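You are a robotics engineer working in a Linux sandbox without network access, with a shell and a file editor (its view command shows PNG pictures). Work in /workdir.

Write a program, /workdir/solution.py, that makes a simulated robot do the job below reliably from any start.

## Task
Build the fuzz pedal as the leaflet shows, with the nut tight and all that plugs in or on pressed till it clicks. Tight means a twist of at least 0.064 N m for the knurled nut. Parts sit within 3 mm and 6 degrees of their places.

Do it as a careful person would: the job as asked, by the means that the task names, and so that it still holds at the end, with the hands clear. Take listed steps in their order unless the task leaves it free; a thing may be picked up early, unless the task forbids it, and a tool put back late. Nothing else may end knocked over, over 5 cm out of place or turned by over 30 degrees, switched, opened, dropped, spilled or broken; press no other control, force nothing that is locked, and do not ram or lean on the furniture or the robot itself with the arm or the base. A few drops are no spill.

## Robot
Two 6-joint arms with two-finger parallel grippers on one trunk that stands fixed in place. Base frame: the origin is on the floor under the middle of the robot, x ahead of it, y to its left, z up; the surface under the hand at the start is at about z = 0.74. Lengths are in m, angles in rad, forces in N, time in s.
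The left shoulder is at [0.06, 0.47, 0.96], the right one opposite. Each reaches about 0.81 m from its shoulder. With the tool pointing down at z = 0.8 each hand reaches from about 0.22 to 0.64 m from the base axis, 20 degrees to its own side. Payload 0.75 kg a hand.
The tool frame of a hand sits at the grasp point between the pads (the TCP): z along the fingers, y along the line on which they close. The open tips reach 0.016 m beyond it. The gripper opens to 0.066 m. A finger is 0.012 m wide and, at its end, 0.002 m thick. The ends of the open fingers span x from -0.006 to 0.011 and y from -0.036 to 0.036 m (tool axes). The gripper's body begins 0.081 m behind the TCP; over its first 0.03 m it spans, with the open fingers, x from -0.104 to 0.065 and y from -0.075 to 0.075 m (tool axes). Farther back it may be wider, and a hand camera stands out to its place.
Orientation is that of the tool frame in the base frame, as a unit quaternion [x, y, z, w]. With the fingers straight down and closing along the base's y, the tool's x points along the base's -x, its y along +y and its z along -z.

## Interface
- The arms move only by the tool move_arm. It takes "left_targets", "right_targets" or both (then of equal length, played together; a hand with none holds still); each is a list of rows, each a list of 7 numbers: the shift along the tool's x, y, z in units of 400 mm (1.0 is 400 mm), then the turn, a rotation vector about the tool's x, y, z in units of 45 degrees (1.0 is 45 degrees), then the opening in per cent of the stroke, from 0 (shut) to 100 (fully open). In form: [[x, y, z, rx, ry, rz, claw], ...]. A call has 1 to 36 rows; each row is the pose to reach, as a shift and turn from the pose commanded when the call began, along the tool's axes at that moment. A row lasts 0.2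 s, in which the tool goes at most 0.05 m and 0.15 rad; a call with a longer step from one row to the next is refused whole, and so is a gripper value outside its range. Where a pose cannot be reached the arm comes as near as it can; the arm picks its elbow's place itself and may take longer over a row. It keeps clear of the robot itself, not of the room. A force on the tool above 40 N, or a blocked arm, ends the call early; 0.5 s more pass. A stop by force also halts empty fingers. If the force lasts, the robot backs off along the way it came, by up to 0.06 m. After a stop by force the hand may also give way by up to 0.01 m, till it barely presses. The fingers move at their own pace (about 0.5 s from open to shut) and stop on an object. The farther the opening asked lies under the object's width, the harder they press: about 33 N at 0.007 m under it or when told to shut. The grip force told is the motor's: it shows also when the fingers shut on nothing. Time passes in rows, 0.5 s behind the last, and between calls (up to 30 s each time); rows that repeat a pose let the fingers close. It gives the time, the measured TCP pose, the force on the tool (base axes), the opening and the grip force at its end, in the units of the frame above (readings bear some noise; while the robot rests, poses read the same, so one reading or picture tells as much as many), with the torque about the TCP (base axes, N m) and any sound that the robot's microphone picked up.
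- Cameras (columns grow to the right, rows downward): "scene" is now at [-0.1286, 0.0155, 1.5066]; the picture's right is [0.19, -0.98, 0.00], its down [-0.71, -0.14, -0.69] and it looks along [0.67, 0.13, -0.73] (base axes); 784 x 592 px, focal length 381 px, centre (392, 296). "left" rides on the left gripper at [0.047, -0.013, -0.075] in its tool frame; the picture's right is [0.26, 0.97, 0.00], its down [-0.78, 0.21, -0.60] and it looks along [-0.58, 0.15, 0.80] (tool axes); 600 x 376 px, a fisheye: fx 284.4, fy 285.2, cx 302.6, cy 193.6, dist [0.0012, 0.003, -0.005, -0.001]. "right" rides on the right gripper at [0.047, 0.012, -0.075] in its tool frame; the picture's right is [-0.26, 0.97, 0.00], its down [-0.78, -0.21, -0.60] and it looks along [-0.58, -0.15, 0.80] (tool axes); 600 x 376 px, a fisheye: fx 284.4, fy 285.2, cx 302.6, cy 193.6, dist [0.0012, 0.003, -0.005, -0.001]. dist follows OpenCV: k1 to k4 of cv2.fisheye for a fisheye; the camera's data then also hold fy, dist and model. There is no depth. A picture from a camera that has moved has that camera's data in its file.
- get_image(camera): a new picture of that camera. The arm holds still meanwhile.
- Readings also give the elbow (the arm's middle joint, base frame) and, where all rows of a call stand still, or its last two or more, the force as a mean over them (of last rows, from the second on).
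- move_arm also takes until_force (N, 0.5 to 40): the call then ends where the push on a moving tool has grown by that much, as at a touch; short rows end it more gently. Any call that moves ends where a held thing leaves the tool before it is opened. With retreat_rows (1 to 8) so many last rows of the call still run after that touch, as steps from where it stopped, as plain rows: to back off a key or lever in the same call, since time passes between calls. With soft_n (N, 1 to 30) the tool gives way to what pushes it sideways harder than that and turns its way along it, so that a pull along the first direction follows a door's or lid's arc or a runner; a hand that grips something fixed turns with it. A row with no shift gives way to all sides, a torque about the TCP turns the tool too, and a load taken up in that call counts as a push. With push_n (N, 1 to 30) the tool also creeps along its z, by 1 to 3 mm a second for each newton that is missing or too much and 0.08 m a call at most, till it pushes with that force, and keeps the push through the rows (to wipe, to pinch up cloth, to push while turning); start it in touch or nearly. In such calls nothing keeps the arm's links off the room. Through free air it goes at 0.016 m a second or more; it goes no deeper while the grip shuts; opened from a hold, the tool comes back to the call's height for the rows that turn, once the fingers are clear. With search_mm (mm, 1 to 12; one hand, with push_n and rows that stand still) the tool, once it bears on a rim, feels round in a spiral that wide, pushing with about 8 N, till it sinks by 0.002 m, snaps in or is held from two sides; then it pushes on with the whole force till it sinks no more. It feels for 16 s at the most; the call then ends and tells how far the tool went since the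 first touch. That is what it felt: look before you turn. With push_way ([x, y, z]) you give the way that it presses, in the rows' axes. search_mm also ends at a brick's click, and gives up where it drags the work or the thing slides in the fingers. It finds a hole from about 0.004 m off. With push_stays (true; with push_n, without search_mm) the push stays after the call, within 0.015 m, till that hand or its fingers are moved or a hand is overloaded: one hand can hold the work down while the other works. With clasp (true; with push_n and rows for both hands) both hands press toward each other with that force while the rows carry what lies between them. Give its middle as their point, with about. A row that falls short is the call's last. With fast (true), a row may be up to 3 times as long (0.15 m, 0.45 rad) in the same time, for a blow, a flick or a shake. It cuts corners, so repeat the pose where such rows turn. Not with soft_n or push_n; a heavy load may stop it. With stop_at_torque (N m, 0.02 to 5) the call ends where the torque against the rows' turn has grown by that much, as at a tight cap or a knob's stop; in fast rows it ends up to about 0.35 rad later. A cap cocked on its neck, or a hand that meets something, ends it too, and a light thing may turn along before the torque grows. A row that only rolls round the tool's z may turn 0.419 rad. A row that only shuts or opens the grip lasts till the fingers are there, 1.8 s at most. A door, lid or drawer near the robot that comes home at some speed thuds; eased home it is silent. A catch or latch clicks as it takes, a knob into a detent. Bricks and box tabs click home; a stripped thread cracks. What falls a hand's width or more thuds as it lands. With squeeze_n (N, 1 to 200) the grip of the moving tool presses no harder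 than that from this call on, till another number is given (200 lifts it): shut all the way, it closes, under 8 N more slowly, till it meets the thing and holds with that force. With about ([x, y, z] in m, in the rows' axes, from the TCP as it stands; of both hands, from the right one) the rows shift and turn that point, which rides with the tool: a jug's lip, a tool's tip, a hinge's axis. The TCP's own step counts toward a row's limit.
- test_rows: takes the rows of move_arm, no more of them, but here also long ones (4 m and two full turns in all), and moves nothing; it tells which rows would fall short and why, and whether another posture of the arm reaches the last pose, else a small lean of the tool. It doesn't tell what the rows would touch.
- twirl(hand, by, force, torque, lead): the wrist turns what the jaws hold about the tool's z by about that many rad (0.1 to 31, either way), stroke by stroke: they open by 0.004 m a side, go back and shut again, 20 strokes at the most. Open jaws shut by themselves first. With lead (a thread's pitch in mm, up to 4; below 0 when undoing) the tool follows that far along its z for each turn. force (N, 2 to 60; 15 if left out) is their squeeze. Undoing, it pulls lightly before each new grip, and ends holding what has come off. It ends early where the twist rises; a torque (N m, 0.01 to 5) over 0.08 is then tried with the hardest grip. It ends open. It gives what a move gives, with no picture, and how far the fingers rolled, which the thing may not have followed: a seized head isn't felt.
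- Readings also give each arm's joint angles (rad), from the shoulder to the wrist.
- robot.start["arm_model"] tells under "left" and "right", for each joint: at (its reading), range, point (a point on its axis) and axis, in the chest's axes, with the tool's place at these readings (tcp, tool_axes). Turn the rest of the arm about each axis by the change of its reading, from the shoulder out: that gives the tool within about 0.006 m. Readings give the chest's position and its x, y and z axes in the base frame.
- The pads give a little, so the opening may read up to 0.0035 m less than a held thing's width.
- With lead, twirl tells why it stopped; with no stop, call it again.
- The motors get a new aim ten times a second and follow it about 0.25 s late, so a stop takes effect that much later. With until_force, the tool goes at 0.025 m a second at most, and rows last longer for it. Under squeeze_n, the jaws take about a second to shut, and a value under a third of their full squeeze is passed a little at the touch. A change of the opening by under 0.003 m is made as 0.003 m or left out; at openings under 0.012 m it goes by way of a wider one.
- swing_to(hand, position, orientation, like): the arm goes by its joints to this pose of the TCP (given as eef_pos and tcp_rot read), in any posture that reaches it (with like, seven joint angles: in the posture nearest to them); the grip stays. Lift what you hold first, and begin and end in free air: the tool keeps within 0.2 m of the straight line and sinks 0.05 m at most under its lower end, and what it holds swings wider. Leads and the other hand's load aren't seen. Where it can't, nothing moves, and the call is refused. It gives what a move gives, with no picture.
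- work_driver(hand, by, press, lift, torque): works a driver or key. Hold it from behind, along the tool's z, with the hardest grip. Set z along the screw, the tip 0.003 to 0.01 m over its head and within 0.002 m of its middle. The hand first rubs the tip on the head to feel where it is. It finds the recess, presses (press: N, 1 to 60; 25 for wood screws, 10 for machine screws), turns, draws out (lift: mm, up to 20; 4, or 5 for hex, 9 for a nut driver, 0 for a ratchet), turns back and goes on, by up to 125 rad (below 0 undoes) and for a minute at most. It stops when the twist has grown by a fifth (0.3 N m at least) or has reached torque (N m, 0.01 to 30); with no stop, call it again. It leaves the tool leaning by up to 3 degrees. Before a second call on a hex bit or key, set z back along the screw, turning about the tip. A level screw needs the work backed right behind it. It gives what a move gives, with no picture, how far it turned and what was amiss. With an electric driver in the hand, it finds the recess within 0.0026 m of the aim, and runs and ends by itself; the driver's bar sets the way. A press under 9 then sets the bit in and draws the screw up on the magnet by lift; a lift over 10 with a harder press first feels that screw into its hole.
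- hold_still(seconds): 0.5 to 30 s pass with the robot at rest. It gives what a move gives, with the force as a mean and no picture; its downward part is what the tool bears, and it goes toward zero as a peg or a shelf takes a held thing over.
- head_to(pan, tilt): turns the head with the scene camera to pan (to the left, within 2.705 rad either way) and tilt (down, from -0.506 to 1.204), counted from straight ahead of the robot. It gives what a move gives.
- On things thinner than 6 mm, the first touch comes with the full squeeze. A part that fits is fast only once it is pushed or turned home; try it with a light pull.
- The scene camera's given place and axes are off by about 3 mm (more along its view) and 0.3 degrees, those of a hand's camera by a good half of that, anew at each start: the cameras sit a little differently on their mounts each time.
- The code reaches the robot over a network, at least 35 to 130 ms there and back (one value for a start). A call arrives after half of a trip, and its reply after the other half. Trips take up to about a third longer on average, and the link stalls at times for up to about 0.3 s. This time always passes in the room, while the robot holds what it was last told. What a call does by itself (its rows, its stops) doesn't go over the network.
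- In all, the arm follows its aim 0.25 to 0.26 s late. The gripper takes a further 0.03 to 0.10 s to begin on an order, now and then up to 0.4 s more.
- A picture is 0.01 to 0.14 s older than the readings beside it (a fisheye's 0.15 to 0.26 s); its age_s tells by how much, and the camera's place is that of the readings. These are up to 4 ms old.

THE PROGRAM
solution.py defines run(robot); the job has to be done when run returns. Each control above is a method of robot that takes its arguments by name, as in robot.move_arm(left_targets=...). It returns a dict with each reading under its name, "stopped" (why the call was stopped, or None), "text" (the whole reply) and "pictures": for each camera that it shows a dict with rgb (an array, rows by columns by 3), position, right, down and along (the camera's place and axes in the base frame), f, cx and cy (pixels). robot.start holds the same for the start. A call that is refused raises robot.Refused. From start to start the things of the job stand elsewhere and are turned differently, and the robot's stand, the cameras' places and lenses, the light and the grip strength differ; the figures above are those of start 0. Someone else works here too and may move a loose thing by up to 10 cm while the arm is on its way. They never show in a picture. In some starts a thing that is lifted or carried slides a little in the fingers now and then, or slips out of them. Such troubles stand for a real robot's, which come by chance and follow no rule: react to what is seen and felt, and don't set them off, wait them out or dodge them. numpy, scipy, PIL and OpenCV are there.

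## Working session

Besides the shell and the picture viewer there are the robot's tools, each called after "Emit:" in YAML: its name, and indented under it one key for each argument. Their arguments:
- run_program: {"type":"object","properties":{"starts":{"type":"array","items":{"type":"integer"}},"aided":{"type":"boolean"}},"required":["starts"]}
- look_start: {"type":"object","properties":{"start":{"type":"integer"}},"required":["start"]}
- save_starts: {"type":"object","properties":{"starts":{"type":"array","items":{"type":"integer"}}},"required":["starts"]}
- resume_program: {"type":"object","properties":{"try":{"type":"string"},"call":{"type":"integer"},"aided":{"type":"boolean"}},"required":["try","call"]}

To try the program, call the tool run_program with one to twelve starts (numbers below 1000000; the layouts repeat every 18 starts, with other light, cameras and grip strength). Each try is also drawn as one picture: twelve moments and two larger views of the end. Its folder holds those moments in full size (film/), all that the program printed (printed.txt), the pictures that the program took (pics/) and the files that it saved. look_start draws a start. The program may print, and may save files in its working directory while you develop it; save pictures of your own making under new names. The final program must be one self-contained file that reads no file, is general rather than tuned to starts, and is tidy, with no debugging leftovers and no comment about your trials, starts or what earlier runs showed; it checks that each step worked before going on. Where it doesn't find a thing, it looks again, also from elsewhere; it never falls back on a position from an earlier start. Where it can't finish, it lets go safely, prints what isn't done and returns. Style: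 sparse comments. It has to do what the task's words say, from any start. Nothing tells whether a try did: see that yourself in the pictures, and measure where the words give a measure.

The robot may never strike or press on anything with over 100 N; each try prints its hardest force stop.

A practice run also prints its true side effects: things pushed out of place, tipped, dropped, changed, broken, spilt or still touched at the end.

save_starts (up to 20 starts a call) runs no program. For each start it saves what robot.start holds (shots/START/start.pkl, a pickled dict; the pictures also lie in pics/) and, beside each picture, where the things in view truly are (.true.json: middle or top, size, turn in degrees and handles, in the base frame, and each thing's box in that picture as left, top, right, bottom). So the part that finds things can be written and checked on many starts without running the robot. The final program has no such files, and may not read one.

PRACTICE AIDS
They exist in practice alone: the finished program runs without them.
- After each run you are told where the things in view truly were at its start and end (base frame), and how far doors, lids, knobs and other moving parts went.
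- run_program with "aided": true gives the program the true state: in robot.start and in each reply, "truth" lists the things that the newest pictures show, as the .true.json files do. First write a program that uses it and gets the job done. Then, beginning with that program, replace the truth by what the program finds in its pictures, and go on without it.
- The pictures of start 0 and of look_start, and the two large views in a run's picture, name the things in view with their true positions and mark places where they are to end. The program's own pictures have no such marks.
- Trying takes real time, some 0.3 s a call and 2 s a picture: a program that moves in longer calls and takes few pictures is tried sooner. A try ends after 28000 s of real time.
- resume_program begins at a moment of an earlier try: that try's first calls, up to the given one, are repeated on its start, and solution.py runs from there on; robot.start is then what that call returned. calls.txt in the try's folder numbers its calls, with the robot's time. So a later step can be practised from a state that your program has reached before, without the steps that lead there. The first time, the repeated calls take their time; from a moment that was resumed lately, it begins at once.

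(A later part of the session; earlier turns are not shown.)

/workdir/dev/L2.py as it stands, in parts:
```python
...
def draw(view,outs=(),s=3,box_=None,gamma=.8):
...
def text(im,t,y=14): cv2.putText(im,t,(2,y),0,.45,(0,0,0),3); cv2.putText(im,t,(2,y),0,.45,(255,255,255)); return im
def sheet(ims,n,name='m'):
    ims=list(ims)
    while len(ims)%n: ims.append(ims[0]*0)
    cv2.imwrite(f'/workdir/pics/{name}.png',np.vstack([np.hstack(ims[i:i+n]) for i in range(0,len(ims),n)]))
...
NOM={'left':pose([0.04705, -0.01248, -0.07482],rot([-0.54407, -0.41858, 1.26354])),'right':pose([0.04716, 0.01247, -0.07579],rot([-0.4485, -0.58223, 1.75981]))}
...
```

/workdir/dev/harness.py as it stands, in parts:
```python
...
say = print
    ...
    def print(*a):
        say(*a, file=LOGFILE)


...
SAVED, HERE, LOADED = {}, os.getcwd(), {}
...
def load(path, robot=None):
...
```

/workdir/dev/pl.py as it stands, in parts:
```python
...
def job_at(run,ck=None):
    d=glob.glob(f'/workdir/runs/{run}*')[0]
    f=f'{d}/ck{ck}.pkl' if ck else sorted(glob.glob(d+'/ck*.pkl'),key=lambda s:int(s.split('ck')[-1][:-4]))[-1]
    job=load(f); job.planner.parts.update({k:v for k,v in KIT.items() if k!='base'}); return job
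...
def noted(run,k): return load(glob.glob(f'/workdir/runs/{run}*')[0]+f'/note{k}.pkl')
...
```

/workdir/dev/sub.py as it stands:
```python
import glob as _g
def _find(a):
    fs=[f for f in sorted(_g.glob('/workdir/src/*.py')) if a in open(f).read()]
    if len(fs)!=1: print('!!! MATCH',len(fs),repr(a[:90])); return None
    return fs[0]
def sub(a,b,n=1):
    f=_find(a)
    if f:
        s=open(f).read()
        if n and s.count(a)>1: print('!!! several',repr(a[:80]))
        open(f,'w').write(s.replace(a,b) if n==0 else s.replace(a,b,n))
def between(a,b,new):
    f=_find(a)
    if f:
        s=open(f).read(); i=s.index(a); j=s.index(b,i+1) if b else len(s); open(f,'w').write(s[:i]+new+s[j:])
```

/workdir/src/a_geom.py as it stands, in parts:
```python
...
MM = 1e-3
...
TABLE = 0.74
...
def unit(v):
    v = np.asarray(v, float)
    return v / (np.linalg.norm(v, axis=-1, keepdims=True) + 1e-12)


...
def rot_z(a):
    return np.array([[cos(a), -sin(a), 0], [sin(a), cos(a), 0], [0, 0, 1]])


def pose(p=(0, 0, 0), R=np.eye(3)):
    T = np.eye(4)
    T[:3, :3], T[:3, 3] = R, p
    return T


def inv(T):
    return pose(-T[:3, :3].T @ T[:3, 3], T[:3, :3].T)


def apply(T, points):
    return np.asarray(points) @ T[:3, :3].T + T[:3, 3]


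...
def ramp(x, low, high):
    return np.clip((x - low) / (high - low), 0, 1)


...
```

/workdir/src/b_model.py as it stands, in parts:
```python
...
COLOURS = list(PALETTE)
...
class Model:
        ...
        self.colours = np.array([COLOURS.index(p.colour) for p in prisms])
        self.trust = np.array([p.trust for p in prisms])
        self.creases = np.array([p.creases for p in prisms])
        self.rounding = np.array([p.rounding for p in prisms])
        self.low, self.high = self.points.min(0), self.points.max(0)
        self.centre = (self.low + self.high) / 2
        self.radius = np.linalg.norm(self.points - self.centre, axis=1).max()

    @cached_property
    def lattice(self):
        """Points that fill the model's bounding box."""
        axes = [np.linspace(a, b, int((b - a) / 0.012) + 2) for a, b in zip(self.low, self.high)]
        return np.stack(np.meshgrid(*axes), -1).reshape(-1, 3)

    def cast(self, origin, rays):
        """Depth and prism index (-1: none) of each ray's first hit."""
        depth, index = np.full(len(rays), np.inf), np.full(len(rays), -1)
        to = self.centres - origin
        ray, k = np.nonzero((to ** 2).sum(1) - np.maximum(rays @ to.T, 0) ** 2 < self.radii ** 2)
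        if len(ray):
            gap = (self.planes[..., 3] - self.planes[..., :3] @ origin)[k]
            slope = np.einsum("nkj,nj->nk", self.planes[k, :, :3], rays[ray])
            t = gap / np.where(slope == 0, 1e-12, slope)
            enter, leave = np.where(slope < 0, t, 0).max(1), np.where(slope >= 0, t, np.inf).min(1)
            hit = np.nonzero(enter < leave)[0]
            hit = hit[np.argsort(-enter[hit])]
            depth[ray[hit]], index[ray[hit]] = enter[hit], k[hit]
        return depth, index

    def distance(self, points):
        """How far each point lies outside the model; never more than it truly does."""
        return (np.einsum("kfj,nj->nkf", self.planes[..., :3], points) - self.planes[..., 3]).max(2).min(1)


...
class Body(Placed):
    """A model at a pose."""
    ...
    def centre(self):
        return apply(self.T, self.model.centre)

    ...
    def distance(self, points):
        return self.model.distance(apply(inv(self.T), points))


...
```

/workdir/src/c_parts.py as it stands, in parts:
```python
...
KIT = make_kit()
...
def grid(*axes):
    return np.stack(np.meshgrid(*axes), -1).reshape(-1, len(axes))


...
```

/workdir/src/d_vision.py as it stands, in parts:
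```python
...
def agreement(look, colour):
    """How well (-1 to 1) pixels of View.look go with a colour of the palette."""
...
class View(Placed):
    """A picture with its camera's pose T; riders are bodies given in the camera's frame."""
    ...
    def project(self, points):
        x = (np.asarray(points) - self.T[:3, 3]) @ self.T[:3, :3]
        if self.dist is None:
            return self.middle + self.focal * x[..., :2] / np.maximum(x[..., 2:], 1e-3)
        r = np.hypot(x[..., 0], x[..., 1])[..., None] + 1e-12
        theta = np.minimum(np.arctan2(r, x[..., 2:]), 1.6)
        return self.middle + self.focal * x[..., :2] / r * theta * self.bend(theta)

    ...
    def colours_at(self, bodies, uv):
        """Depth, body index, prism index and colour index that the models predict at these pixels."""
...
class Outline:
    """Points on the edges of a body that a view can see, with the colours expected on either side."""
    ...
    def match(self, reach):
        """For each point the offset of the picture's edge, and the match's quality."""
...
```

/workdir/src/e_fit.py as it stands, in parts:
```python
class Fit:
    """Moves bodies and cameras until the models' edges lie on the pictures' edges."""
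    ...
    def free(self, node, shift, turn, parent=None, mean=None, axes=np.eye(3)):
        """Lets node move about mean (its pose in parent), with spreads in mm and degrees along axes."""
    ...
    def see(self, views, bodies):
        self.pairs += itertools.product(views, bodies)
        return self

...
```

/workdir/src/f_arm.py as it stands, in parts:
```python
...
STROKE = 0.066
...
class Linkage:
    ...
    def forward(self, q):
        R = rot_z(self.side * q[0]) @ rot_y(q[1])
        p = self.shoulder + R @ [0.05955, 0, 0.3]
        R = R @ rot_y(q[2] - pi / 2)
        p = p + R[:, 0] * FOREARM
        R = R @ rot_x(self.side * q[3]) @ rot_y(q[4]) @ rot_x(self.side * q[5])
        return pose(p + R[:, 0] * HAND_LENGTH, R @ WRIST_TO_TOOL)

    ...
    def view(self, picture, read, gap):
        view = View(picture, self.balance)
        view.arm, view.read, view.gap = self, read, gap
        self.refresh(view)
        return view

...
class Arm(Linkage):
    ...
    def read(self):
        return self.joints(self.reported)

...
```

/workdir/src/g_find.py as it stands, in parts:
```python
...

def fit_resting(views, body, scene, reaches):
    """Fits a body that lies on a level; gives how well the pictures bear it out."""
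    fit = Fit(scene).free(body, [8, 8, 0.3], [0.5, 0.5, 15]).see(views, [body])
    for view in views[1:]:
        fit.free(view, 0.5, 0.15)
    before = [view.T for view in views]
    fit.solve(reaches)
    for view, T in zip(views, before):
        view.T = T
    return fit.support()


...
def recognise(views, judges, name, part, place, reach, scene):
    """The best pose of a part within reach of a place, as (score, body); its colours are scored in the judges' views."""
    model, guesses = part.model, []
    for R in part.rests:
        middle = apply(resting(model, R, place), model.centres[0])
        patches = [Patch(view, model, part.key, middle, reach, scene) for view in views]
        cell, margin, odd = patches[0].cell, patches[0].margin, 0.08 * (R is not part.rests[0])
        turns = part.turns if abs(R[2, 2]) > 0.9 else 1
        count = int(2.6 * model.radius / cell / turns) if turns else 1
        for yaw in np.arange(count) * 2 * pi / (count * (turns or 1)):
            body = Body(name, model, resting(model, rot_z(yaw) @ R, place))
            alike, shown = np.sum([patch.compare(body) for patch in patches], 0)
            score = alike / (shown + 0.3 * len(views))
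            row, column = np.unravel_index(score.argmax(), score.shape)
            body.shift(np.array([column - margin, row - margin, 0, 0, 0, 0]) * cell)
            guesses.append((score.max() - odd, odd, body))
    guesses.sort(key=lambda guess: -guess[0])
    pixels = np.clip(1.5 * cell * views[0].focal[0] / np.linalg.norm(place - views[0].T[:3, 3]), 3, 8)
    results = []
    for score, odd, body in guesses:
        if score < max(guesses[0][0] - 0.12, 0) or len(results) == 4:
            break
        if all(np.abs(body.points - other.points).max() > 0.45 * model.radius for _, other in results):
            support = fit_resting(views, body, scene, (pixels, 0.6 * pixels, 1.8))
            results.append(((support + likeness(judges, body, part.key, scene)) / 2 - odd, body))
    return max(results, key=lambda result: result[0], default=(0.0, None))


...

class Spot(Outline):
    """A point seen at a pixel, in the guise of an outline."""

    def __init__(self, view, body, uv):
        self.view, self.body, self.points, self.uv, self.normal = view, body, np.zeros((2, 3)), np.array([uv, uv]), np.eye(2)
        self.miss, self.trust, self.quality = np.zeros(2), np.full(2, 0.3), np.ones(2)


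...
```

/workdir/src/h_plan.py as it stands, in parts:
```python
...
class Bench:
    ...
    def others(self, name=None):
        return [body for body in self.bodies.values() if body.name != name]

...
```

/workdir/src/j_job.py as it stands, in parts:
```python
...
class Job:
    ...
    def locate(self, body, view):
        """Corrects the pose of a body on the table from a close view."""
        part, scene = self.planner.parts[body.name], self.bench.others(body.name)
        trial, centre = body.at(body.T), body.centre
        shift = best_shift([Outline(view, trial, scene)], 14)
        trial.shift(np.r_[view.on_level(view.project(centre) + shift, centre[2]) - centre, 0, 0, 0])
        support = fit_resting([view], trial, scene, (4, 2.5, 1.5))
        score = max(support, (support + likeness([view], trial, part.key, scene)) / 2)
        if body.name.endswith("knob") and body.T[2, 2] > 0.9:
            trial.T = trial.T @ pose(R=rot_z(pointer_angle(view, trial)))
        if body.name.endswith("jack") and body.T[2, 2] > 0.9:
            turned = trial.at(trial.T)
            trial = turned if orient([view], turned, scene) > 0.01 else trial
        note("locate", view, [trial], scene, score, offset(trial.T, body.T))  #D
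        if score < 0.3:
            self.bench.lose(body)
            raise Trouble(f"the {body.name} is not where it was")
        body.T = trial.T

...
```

```bash
cd /workdir && cat >> dev/pl.py <<'EOF'
def views_of(run,job,numbers):
    d=glob.glob(f'/workdir/runs/{run}*')[0]; L=pickle.load(open(d+'/log.pkl','rb')); views=[]
    for n in numbers:
        f=[f for f in glob.glob(f'{d}/pics/{n:03d}_*.json') if 'scene' not in f and 'true' not in f][0]
        a=[a for a in job.arms if a.hand in f][0]
        p=json.load(open(f)); p['rgb']=np.ascontiguousarray(cv2.imread(f[:-4]+'png')[:,:,::-1])
        T=View(p).T; read=min([l[3] for l in L if l[0]==a.hand],key=lambda r:np.linalg.norm(a.forward(r)@NOM[a.hand]-T))
        views.append(a.view(p,read,STROKE))
    return views
EOF
cat > dev/p1.py <<'EOF'
exec(open('/workdir/dev/sub.py').read())
sub('''    def cast(self, origin, rays):
        """Depth and prism''','''    @cached_property
    def aspects(self):
        """For directions all round, the points that show from there on an even grid, and their colours (-1: none)."""
        k = np.arange(120) + 0.5
        ways = unit(np.c_[np.cos(2.4 * k), np.sin(2.4 * k), np.tan(np.arcsin(k / 60 - 1))])
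        steps = np.linspace(-1, 1, 34 if self.radius > 0.04 else 20) * self.radius
        seen = []
        for way in ways:
            eye, across = self.centre + way, np.linalg.svd(way[None])[2][1:]
            rays = unit(grid(steps, steps) @ across - way)
            depth, prism = self.cast(eye, rays)
            seen.append(np.c_[eye + rays * np.minimum(depth, 2)[:, None], self.colours[prism]][prism >= 0])
        most = max(len(points) for points in seen)
        seen = np.array([np.r_[points, np.full((most - len(points), 4), -1)] for points in seen])
        return ways, seen[..., :3], seen[..., 3].astype(int)

    def cast(self, origin, rays):
        """Depth and prism''')
sub('''class Spot(Outline):''','''class Surplus:
    """For each colour, by how much it goes better with the pixels of a view than the known bodies do."""

    def __init__(self, view, scene):
        look, clear = view.look[::2, ::2], view.clear[::2, ::2]
        depth, _, _, expected = view.colours_at(scene, grid(np.arange(0, view.size[0], 2), np.arange(0, view.size[1], 2)))
        agree = np.array([agreement(look, colour) for colour in range(len(COLOURS))])
        about = [cv2.dilate(np.uint8(expected == colour).reshape(clear.shape), np.ones((3, 3))) for colour in range(len(COLOURS))]
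        self.view, self.depth, self.clear = view, np.where(clear, depth.reshape(clear.shape), 0), clear
        self.agree, self.gain = agree, (agree - np.where(about, agree, -1).max(0)) * clear

    def at(self, points):
        """The rows and columns of points, and their ranges (infinite where hidden)."""
        column, row = np.moveaxis(np.clip(self.view.project(points) / 2 + 0.5, 0, self.view.size / 2 - 1).astype(int), -1, 0)
        ranges = np.linalg.norm(points - self.view.T[:3, 3], axis=-1)
        return row, column, np.where((ranges < self.depth[row, column] + 2 * MM) & (points[..., 2] > TABLE - 2 * MM), ranges, np.inf)

    def tally(self, model, centres, turns):
        """For each pose of a model: the gain over the part of the picture that it covers, and the mean agreement there."""
        ways, points, colours = model.aspects
        k = (np.einsum("pij,pi->pj", turns, self.view.T[:3, 3] - centres) @ ways.T).argmax(1)
        row, column, ranges = self.at((points[k] - model.centre) @ turns.transpose(0, 2, 1) + centres[:, None])
        size, where = (colours[k] >= 0) / ranges ** 2, (colours[k], row, column)
        return (self.gain[where] * size).sum(1), (self.agree[where] * size).sum(1) / (size.sum(1) + 100)


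def find_stray(views, name, part, place, scene):
    """The best pose of a part near a place, at any height and tilt, as (score, body)."""
    model, key, rng = part.model, COLOURS.index(part.key), np.random.default_rng(0)
    clues, steps = [Surplus(view, scene) for view in views], np.arange(-0.07, 0.071, 0.004)
    space = grid(place[0] + steps, place[1] + steps, TABLE + np.arange(0.004, 0.066, 0.004))
    votes = 0
    for clue in clues:
        row, column, _ = clue.at(space)
        votes += np.sqrt(cv2.GaussianBlur(np.float32(ramp(clue.gain[key], 0.3, 1)), (0, 0), 250 * model.radius))[row, column]
    odds = (votes + 1e-3) ** 8
    centres = space[rng.choice(len(space), 2500, p=odds / odds.sum())]
    turns = Rotation.random(len(centres), rng).as_matrix()
    turns[:1200] = [rot_z(rng.uniform(0, 2 * pi)) @ part.rests[k % len(part.rests)] for k in range(1200)]

    def merit(centres, turns):
        return sum(clue.tally(model, centres, turns)[0] for clue in clues)

    merits = merit(centres, turns)
    for count, spread in zip((500, 250, 120, 60, 60, 40, 40, 40, 40, 40), np.geomspace(0.25, 0.04, 10)):
        best = np.argsort(-merits)[:count]
        centres, turns, merits = centres[best], turns[best], merits[best]
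        for _ in range(max(2, 400 // count)):
            tried = (centres + rng.normal(0, 0.6 * spread * model.radius, (count, 3)),
                     Rotation.from_rotvec(rng.normal(0, spread, (count, 3))).as_matrix() @ turns)
            gains = merit(*tried)
            better = gains > merits
            centres[better], turns[better], merits[better] = tried[0][better], tried[1][better], gains[better]
    results, tried = [], []
    for i in np.argsort(-merits):
        body = Body(name, model, pose(centres[i] - turns[i] @ model.centre, turns[i]))
        if len(tried) < 6 and merits[i] > max(0.7 * merits.max(), 0) and all(
                other.distance(body.points).max() > 0.15 * model.radius for other in tried):
            tried.append(body.at(body.T))
            support = fit_lying(views, body, scene, (6, 4, 2.5, 1.5), 4, 10)
            alike = np.mean([clue.tally(model, body.centre[None], body.T[None, :3, :3])[1] for clue in clues])
            results.append(((support + min(alike, support)) / 2, body))
            print("      stray", round(merits[i]), round(support, 2), round(alike, 2), body.centre * 1e3, body.T[2, :3])  #D
    return max(results, key=lambda result: result[0], default=(0.0, None))


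class Spot(Outline):''')
sub('''def fit_resting(views, body, scene, reaches):
    """Fits a body that lies on a level; gives how well the pictures bear it out."""
    fit = Fit(scene).free(body, [8, 8, 0.3], [0.5, 0.5, 15]).see(views, [body])''','''def fit_lying(views, body, scene, reaches, rise=0.3, tilt=0.5):
    """Fits a body whose height and tilt are known within so many mm and degrees; gives how well the pictures bear it out."""
    fit = Fit(scene).free(body, [8, 8, rise], [tilt, tilt, 15]).see(views, [body])''')
sub('support = fit_resting(views, body, scene, (pixels','support = fit_lying(views, body, scene, (pixels')
sub('support = fit_resting([view]','support = fit_lying([view]')
EOF
python3 dev/p1.py; ls runs/054_start39/pics | grep png | tr '\n' ' ' | cut -c400-900; echo; ls runs/054_start36/pics | grep png | tr '\n' ' ' | cut -c350-650; echo; ls runs/054_start37/ | grep ck; grep -n "get_image" runs/054_start37/calls.txt | awk '{print $1}' | cut -d: -f2 | tr '\n' ' ' | cut -c280-; ls runs/053_start34 | grep ck | tr '\n' ' ';  ls runs/053_start24 | grep ck | tr '\n' ' '
```

```text
ht.png 084_right.png 087_right.png 095_left.png 101_left.png 103_left.png 105_left.png 119_left.png 121_left.png 123_left.png 127_left.png 133_left.png 139_left.png 141_left.png 143_left.png 157_left.png 159_left.png 174_left.png 183_left.png 185_left.png 188_left.png 193_left.png 196_left.png 199_left.png 202_left.png 204_left.png 206_left.png 209_left.png 211_left.png 214_right.png 218_left.png 220_left.png 222_left.png 225_left.png 228_left.png 230_left.png 232_left.png 236_right.png 239_left.

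 068_right.png 071_right.png 073_right.png 077_left.png 083_left.png 089_left.png 092_left.png 095_left.png 102_left.png 104_left.png 107_left.png 109_left.png 113_left.png 116_left.png 122_left.png 125_left.png 127_left.png 130_left.png 134_left.png 137_left.png 143_left.png 146_left.png 148_left.pn

ck143.pkl
ck59.pkl
ck83.pkl
 350 368 375 377 379 382 385 387 389 391 393 395 397 400 402 404 407 409 411 413 415 418 421 424 427 430 432 435 437 439 442 445 447 449 452 454 456 459 461 463 465 467 469 471 474 477 480 483 485 487 489 491 494 497 499 503 505 508 510 513 516 518 520 522 525 527 529 531 534 536 538 541 543 545 547 
ck103.pkl ck139.pkl ck228.pkl ck288.pkl ck312.pkl ck336.pkl ck394.pkl ck432.pkl ck481.pkl ck539.pkl ck59.pkl ck73.pkl ck127.pkl ck155.pkl ck251.pkl ck299.pkl ck321.pkl ck355.pkl ck398.pkl ck455.pkl ck503.pkl ck553.pkl ck59.pkl ck606.pkl ck88.pkl 
```

```bash
cd /workdir && grep -n " search \| locate cover" runs/053_start34/log.txt | tail -22 | cut -c1-90; cat > dev/st.py <<'EOF'
exec(open('/workdir/dev/pl.py').read())
print=say
def show(views,body,scene,tag):
    out=[]
    for v in views:
        o=Outline(v,body,scene+[body])
        if len(o.uv): o.match(1.5)
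        s=float(np.clip(260*.42*np.linalg.norm(body.centre-v.T[:3,3])/285/max(body.model.radius,.022),.6,3))
        out.append(text(draw(v,[o],s,(v.project(body.centre),260,260)),tag))
    return (out+[out[0]*0]*3)[:3]
def case(views,name,place,scene,part=None):
    t=time.time(); score,body=find_stray(views,name,part or KIT[name],np.array(place),scene)
    say(name,round(score,2),round(time.time()-t,1),'s')
    return show(views,body,scene,f'{name} {score:.2f}') if body else []
if __name__=='__main__':
    ims=[]
    job=job_at('054_start39',145); V=views_of('054_start39',job,[183,185,188])
    ims+=case(V,'board',[.33,.04,.74],job.bench.others('board'))
    N=[noted('054_start37',k) for k in (86,87,88)]; sc=[b for b in N[2][3] if b.name!='transistor 1']
    ims+=case([N[0][1],N[2][1]],'transistor 1',[.35,-.05,.74],sc)
    N=[noted('054_start36',k) for k in (2,3,4,5)]; sc=[b for b in N[2][3]+N[2][2] if b.name!='board']
    ims+=case([N[0][1],N[1][1],N[3][1]],'board',[.46,.04,.74],sc)
    ims+=case([N[0][1],N[1][1],N[3][1]],'base',[.40,.02,.74],[b for b in sc if b.name!='base'])
    sheet(ims,6)
EOF
OMP_NUM_THREADS=1 python3 dev/st.py
```

```text
14:  note 4 search battery score 0.41 d [70.75 39.82  8.35] [0. 0. 0.]
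15:  note 5 search battery score 0.53 d [70.63 39.7   8.3 ] [0. 0. 0.]
76:  note 27 search transistor 1 score 0.63 d [-25.74 -38.54   4.87] [0. 0. 0.]
77:  note 28 search transistor 1 score 0.65 d [-26.28 -37.59   4.8 ] [0. 0. 0.]
333:  note 120 locate cover score 0.59 d [-0.59  0.29 -0.04] [0.   0.58 0.07]
338:  note 121 search cover score 0.69 d [ 1.69 -0.32 15.19] [0. 0. 0.]
339:  note 122 search cover score 0.70 d [ 1.5   0.43 15.1 ] [0. 0. 0.]
340:  note 123 locate cover score 0.59 d [ 0.05 -0.39 -0.03] [-0.71  0.45  0.05]
346:  note 125 search cover score 0.61 d [-234.5  -149.05   15.05] [0. 0. 0.]
347:  note 126 search cover score 0.61 d [-234.5  -149.05   15.05] [0. 0. 0.]
349:  note 127 search cover score 0.58 d [226.36 197.06  15.13] [0. 0. 0.]
350:  note 128 locate cover score 0.70 d [ 3.01  0.78 -0.82] [ 0.84  0.33 -0.17]
367:  note 135 locate cover score 0.40 d [-0.49 -3.31  0.05] [-0.11 -0.41  1.07]
384:  note 142 locate cover score 0.43 d [6.76 3.59 0.6 ] [ 0.86 -0.28  1.14]
401:  note 149 locate cover score 0.48 d [-1.14  0.88  0.06] [-0.49  0.47  0.55]
404:  note 150 search cover score 0.50 d [-4.85 -5.38 14.13] [0. 0. 0.]
405:  note 151 search cover score 0.46 d [-3.2  -3.63 12.63] [0. 0. 0.]
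406:  note 152 search cover score 0.54 d [-4.23 -4.76 13.3 ] [0. 0. 0.]
407:  note 153 locate cover score 0.53 d [0.5  1.11 1.24] [-0.8   1.06 -0.91]
419:  note 158 locate cover score 0.65 d [1.35 1.33 0.03] [ 0.3  -0.06  0.17]
438:  note 165 locate cover score 0.49 d [-0.67 -0.2   0.45] [-1.53  0.14 -0.01]
      stray 25020 0.13 -0.48 [297.38  94.15 756.57] [-0.79  0.07 -0.61]
      stray 21881 0.12 -0.56 [299.84  79.63 761.72] [-0.62 -0.37 -0.69]
      stray 21294 0.16 -0.61 [301.22  64.78 758.24] [-0.4  -0.24 -0.88]
      stray 21121 0.17 -0.52 [305.41  73.05 763.71] [-0.45 -0.3  -0.84]
      stray 20864 0.14 -0.45 [305.15  78.72 758.66] [-0.37 -0.4  -0.84]
      stray 20633 0.12 -0.64 [300.26  70.86 764.78] [ 0.73  0.03 -0.69]
board -0.15 2.0 s
      stray 17555 0.48 0.85 [344.6  -50.57 766.23] [-0.02  0.81 -0.58]
      stray 17294 0.5 0.82 [345.14 -51.19 764.17] [ 0.75 -0.01 -0.67]
      stray 17198 0.36 0.79 [344.44 -50.98 766.26] [-0.23 -0.79 -0.56]
      stray 16953 0.49 0.82 [344.98 -50.68 765.39] [ 0.8   0.02 -0.6 ]
      stray 16626 0.48 0.83 [344.91 -50.74 764.73] [ 0.02 -0.75 -0.66]
      stray 16451 0.5 0.83 [344.93 -50.63 765.49] [ 0.8   0.03 -0.6 ]
transistor 1 0.5 0.7 s
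      stray 40840 0.69 0.28 [458.14  18.11 761.04] [ 0.35 -0.01  0.94]
      stray 34183 0.68 0.27 [458.13  18.11 761.05] [ 0.35 -0.01  0.94]
      stray 31874 0.31 0.06 [458.1   17.63 757.57] [-0.51 -0.02 -0.86]
      stray 31104 0.67 0.27 [458.15  18.1  761.1 ] [ 0.35 -0.    0.94]
      stray 29154 0.21 0.05 [461.99  18.49 760.63] [ 0.57  0.11 -0.81]
      stray 28818 0.47 0.07 [458.48  17.88 753.05] [-0.3   0.   -0.95]
board 0.48 2.5 s
      stray 5073 0.06 -0.01 [465.39  56.62 757.76] [ 0.57  0.55 -0.61]
      stray 4136 0.05 0.17 [401.13  67.89 762.41] [-0.62  0.45 -0.65]
      stray 3648 0.14 -0.05 [441.86  46.08 752.82] [ 0.55  0.19 -0.82]
base 0.05 1.7 s
```

View /workdir/pics/m.png

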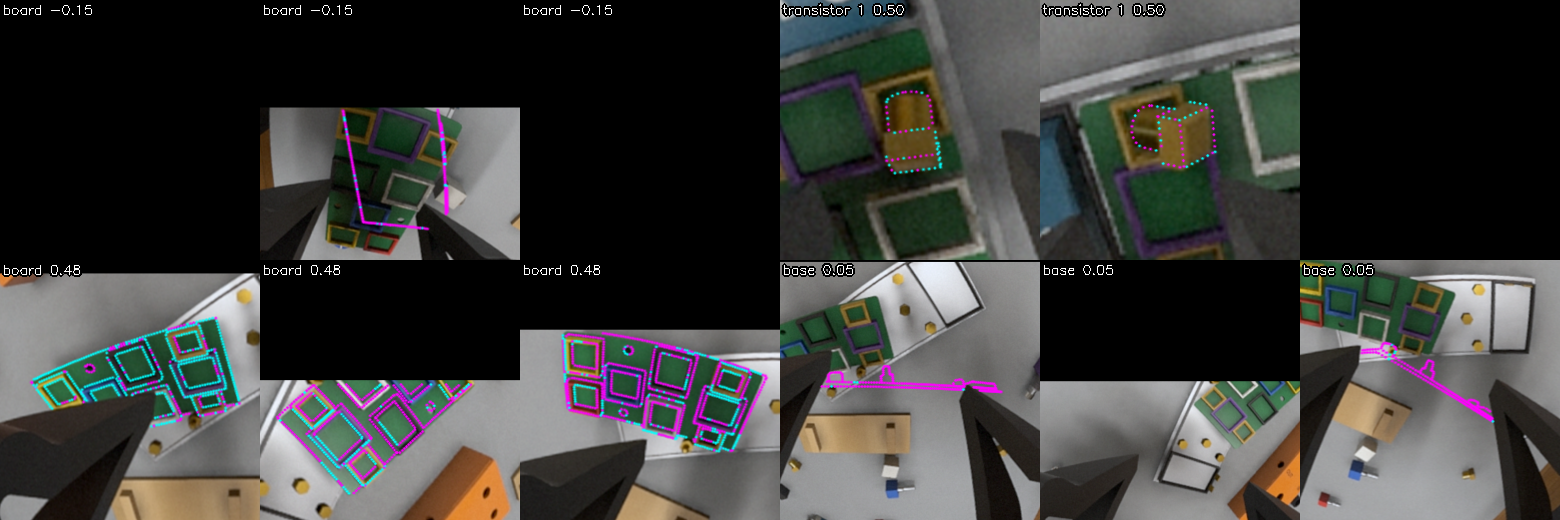

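```bash
cd /workdir && cat > dev/q.py <<'EOF'
exec(open('/workdir/dev/pl.py').read())
best={}
for d in sorted(glob.glob('/workdir/runs/05[34]_*')):
    for l in open(d+'/log.txt'):
        m=re.match(r'\s*note (\d+) (locate|inspect True) (.*?) score',l)
        if not m or m[3].split()[-1] not in('cap','knob','jack','battery','nut'): continue
        tag,view,bodies,scene,score=load(f'{d}/note{m[1]}.pkl'); b=bodies[0]; LOADED.clear(); SAVED.clear()
        e=unit(apply(inv(b.T),view.T[:3,3])-b.model.centre)
        best.setdefault(m[3].split()[-1] if 'jack' not in m[3] else m[3],[]).append((e[2],d,int(m[1])))
ims=[]
for k,v in best.items():
    for e,d,n in sorted(v)[:2]:
        tag,view,bodies,scene,score=load(f'{d}/note{n}.pkl'); b=bodies[0]
        ims.append(text(draw(view,[],3 if k!='battery' else 1.8,(view.project(b.centre),260,260)),f'{k} {e:.2f}'))
for k in (127,128,150,152,153,158):
    tag,view,bodies,scene,score=noted('053_start34',k); ims.append(text(draw(view,[],.7,(view.project(bodies[0].centre),260,260)),f'{k}'))
sheet(ims,6)
EOF
OMP_NUM_THREADS=1 python3 dev/q.py
```

```text
(no output)
```

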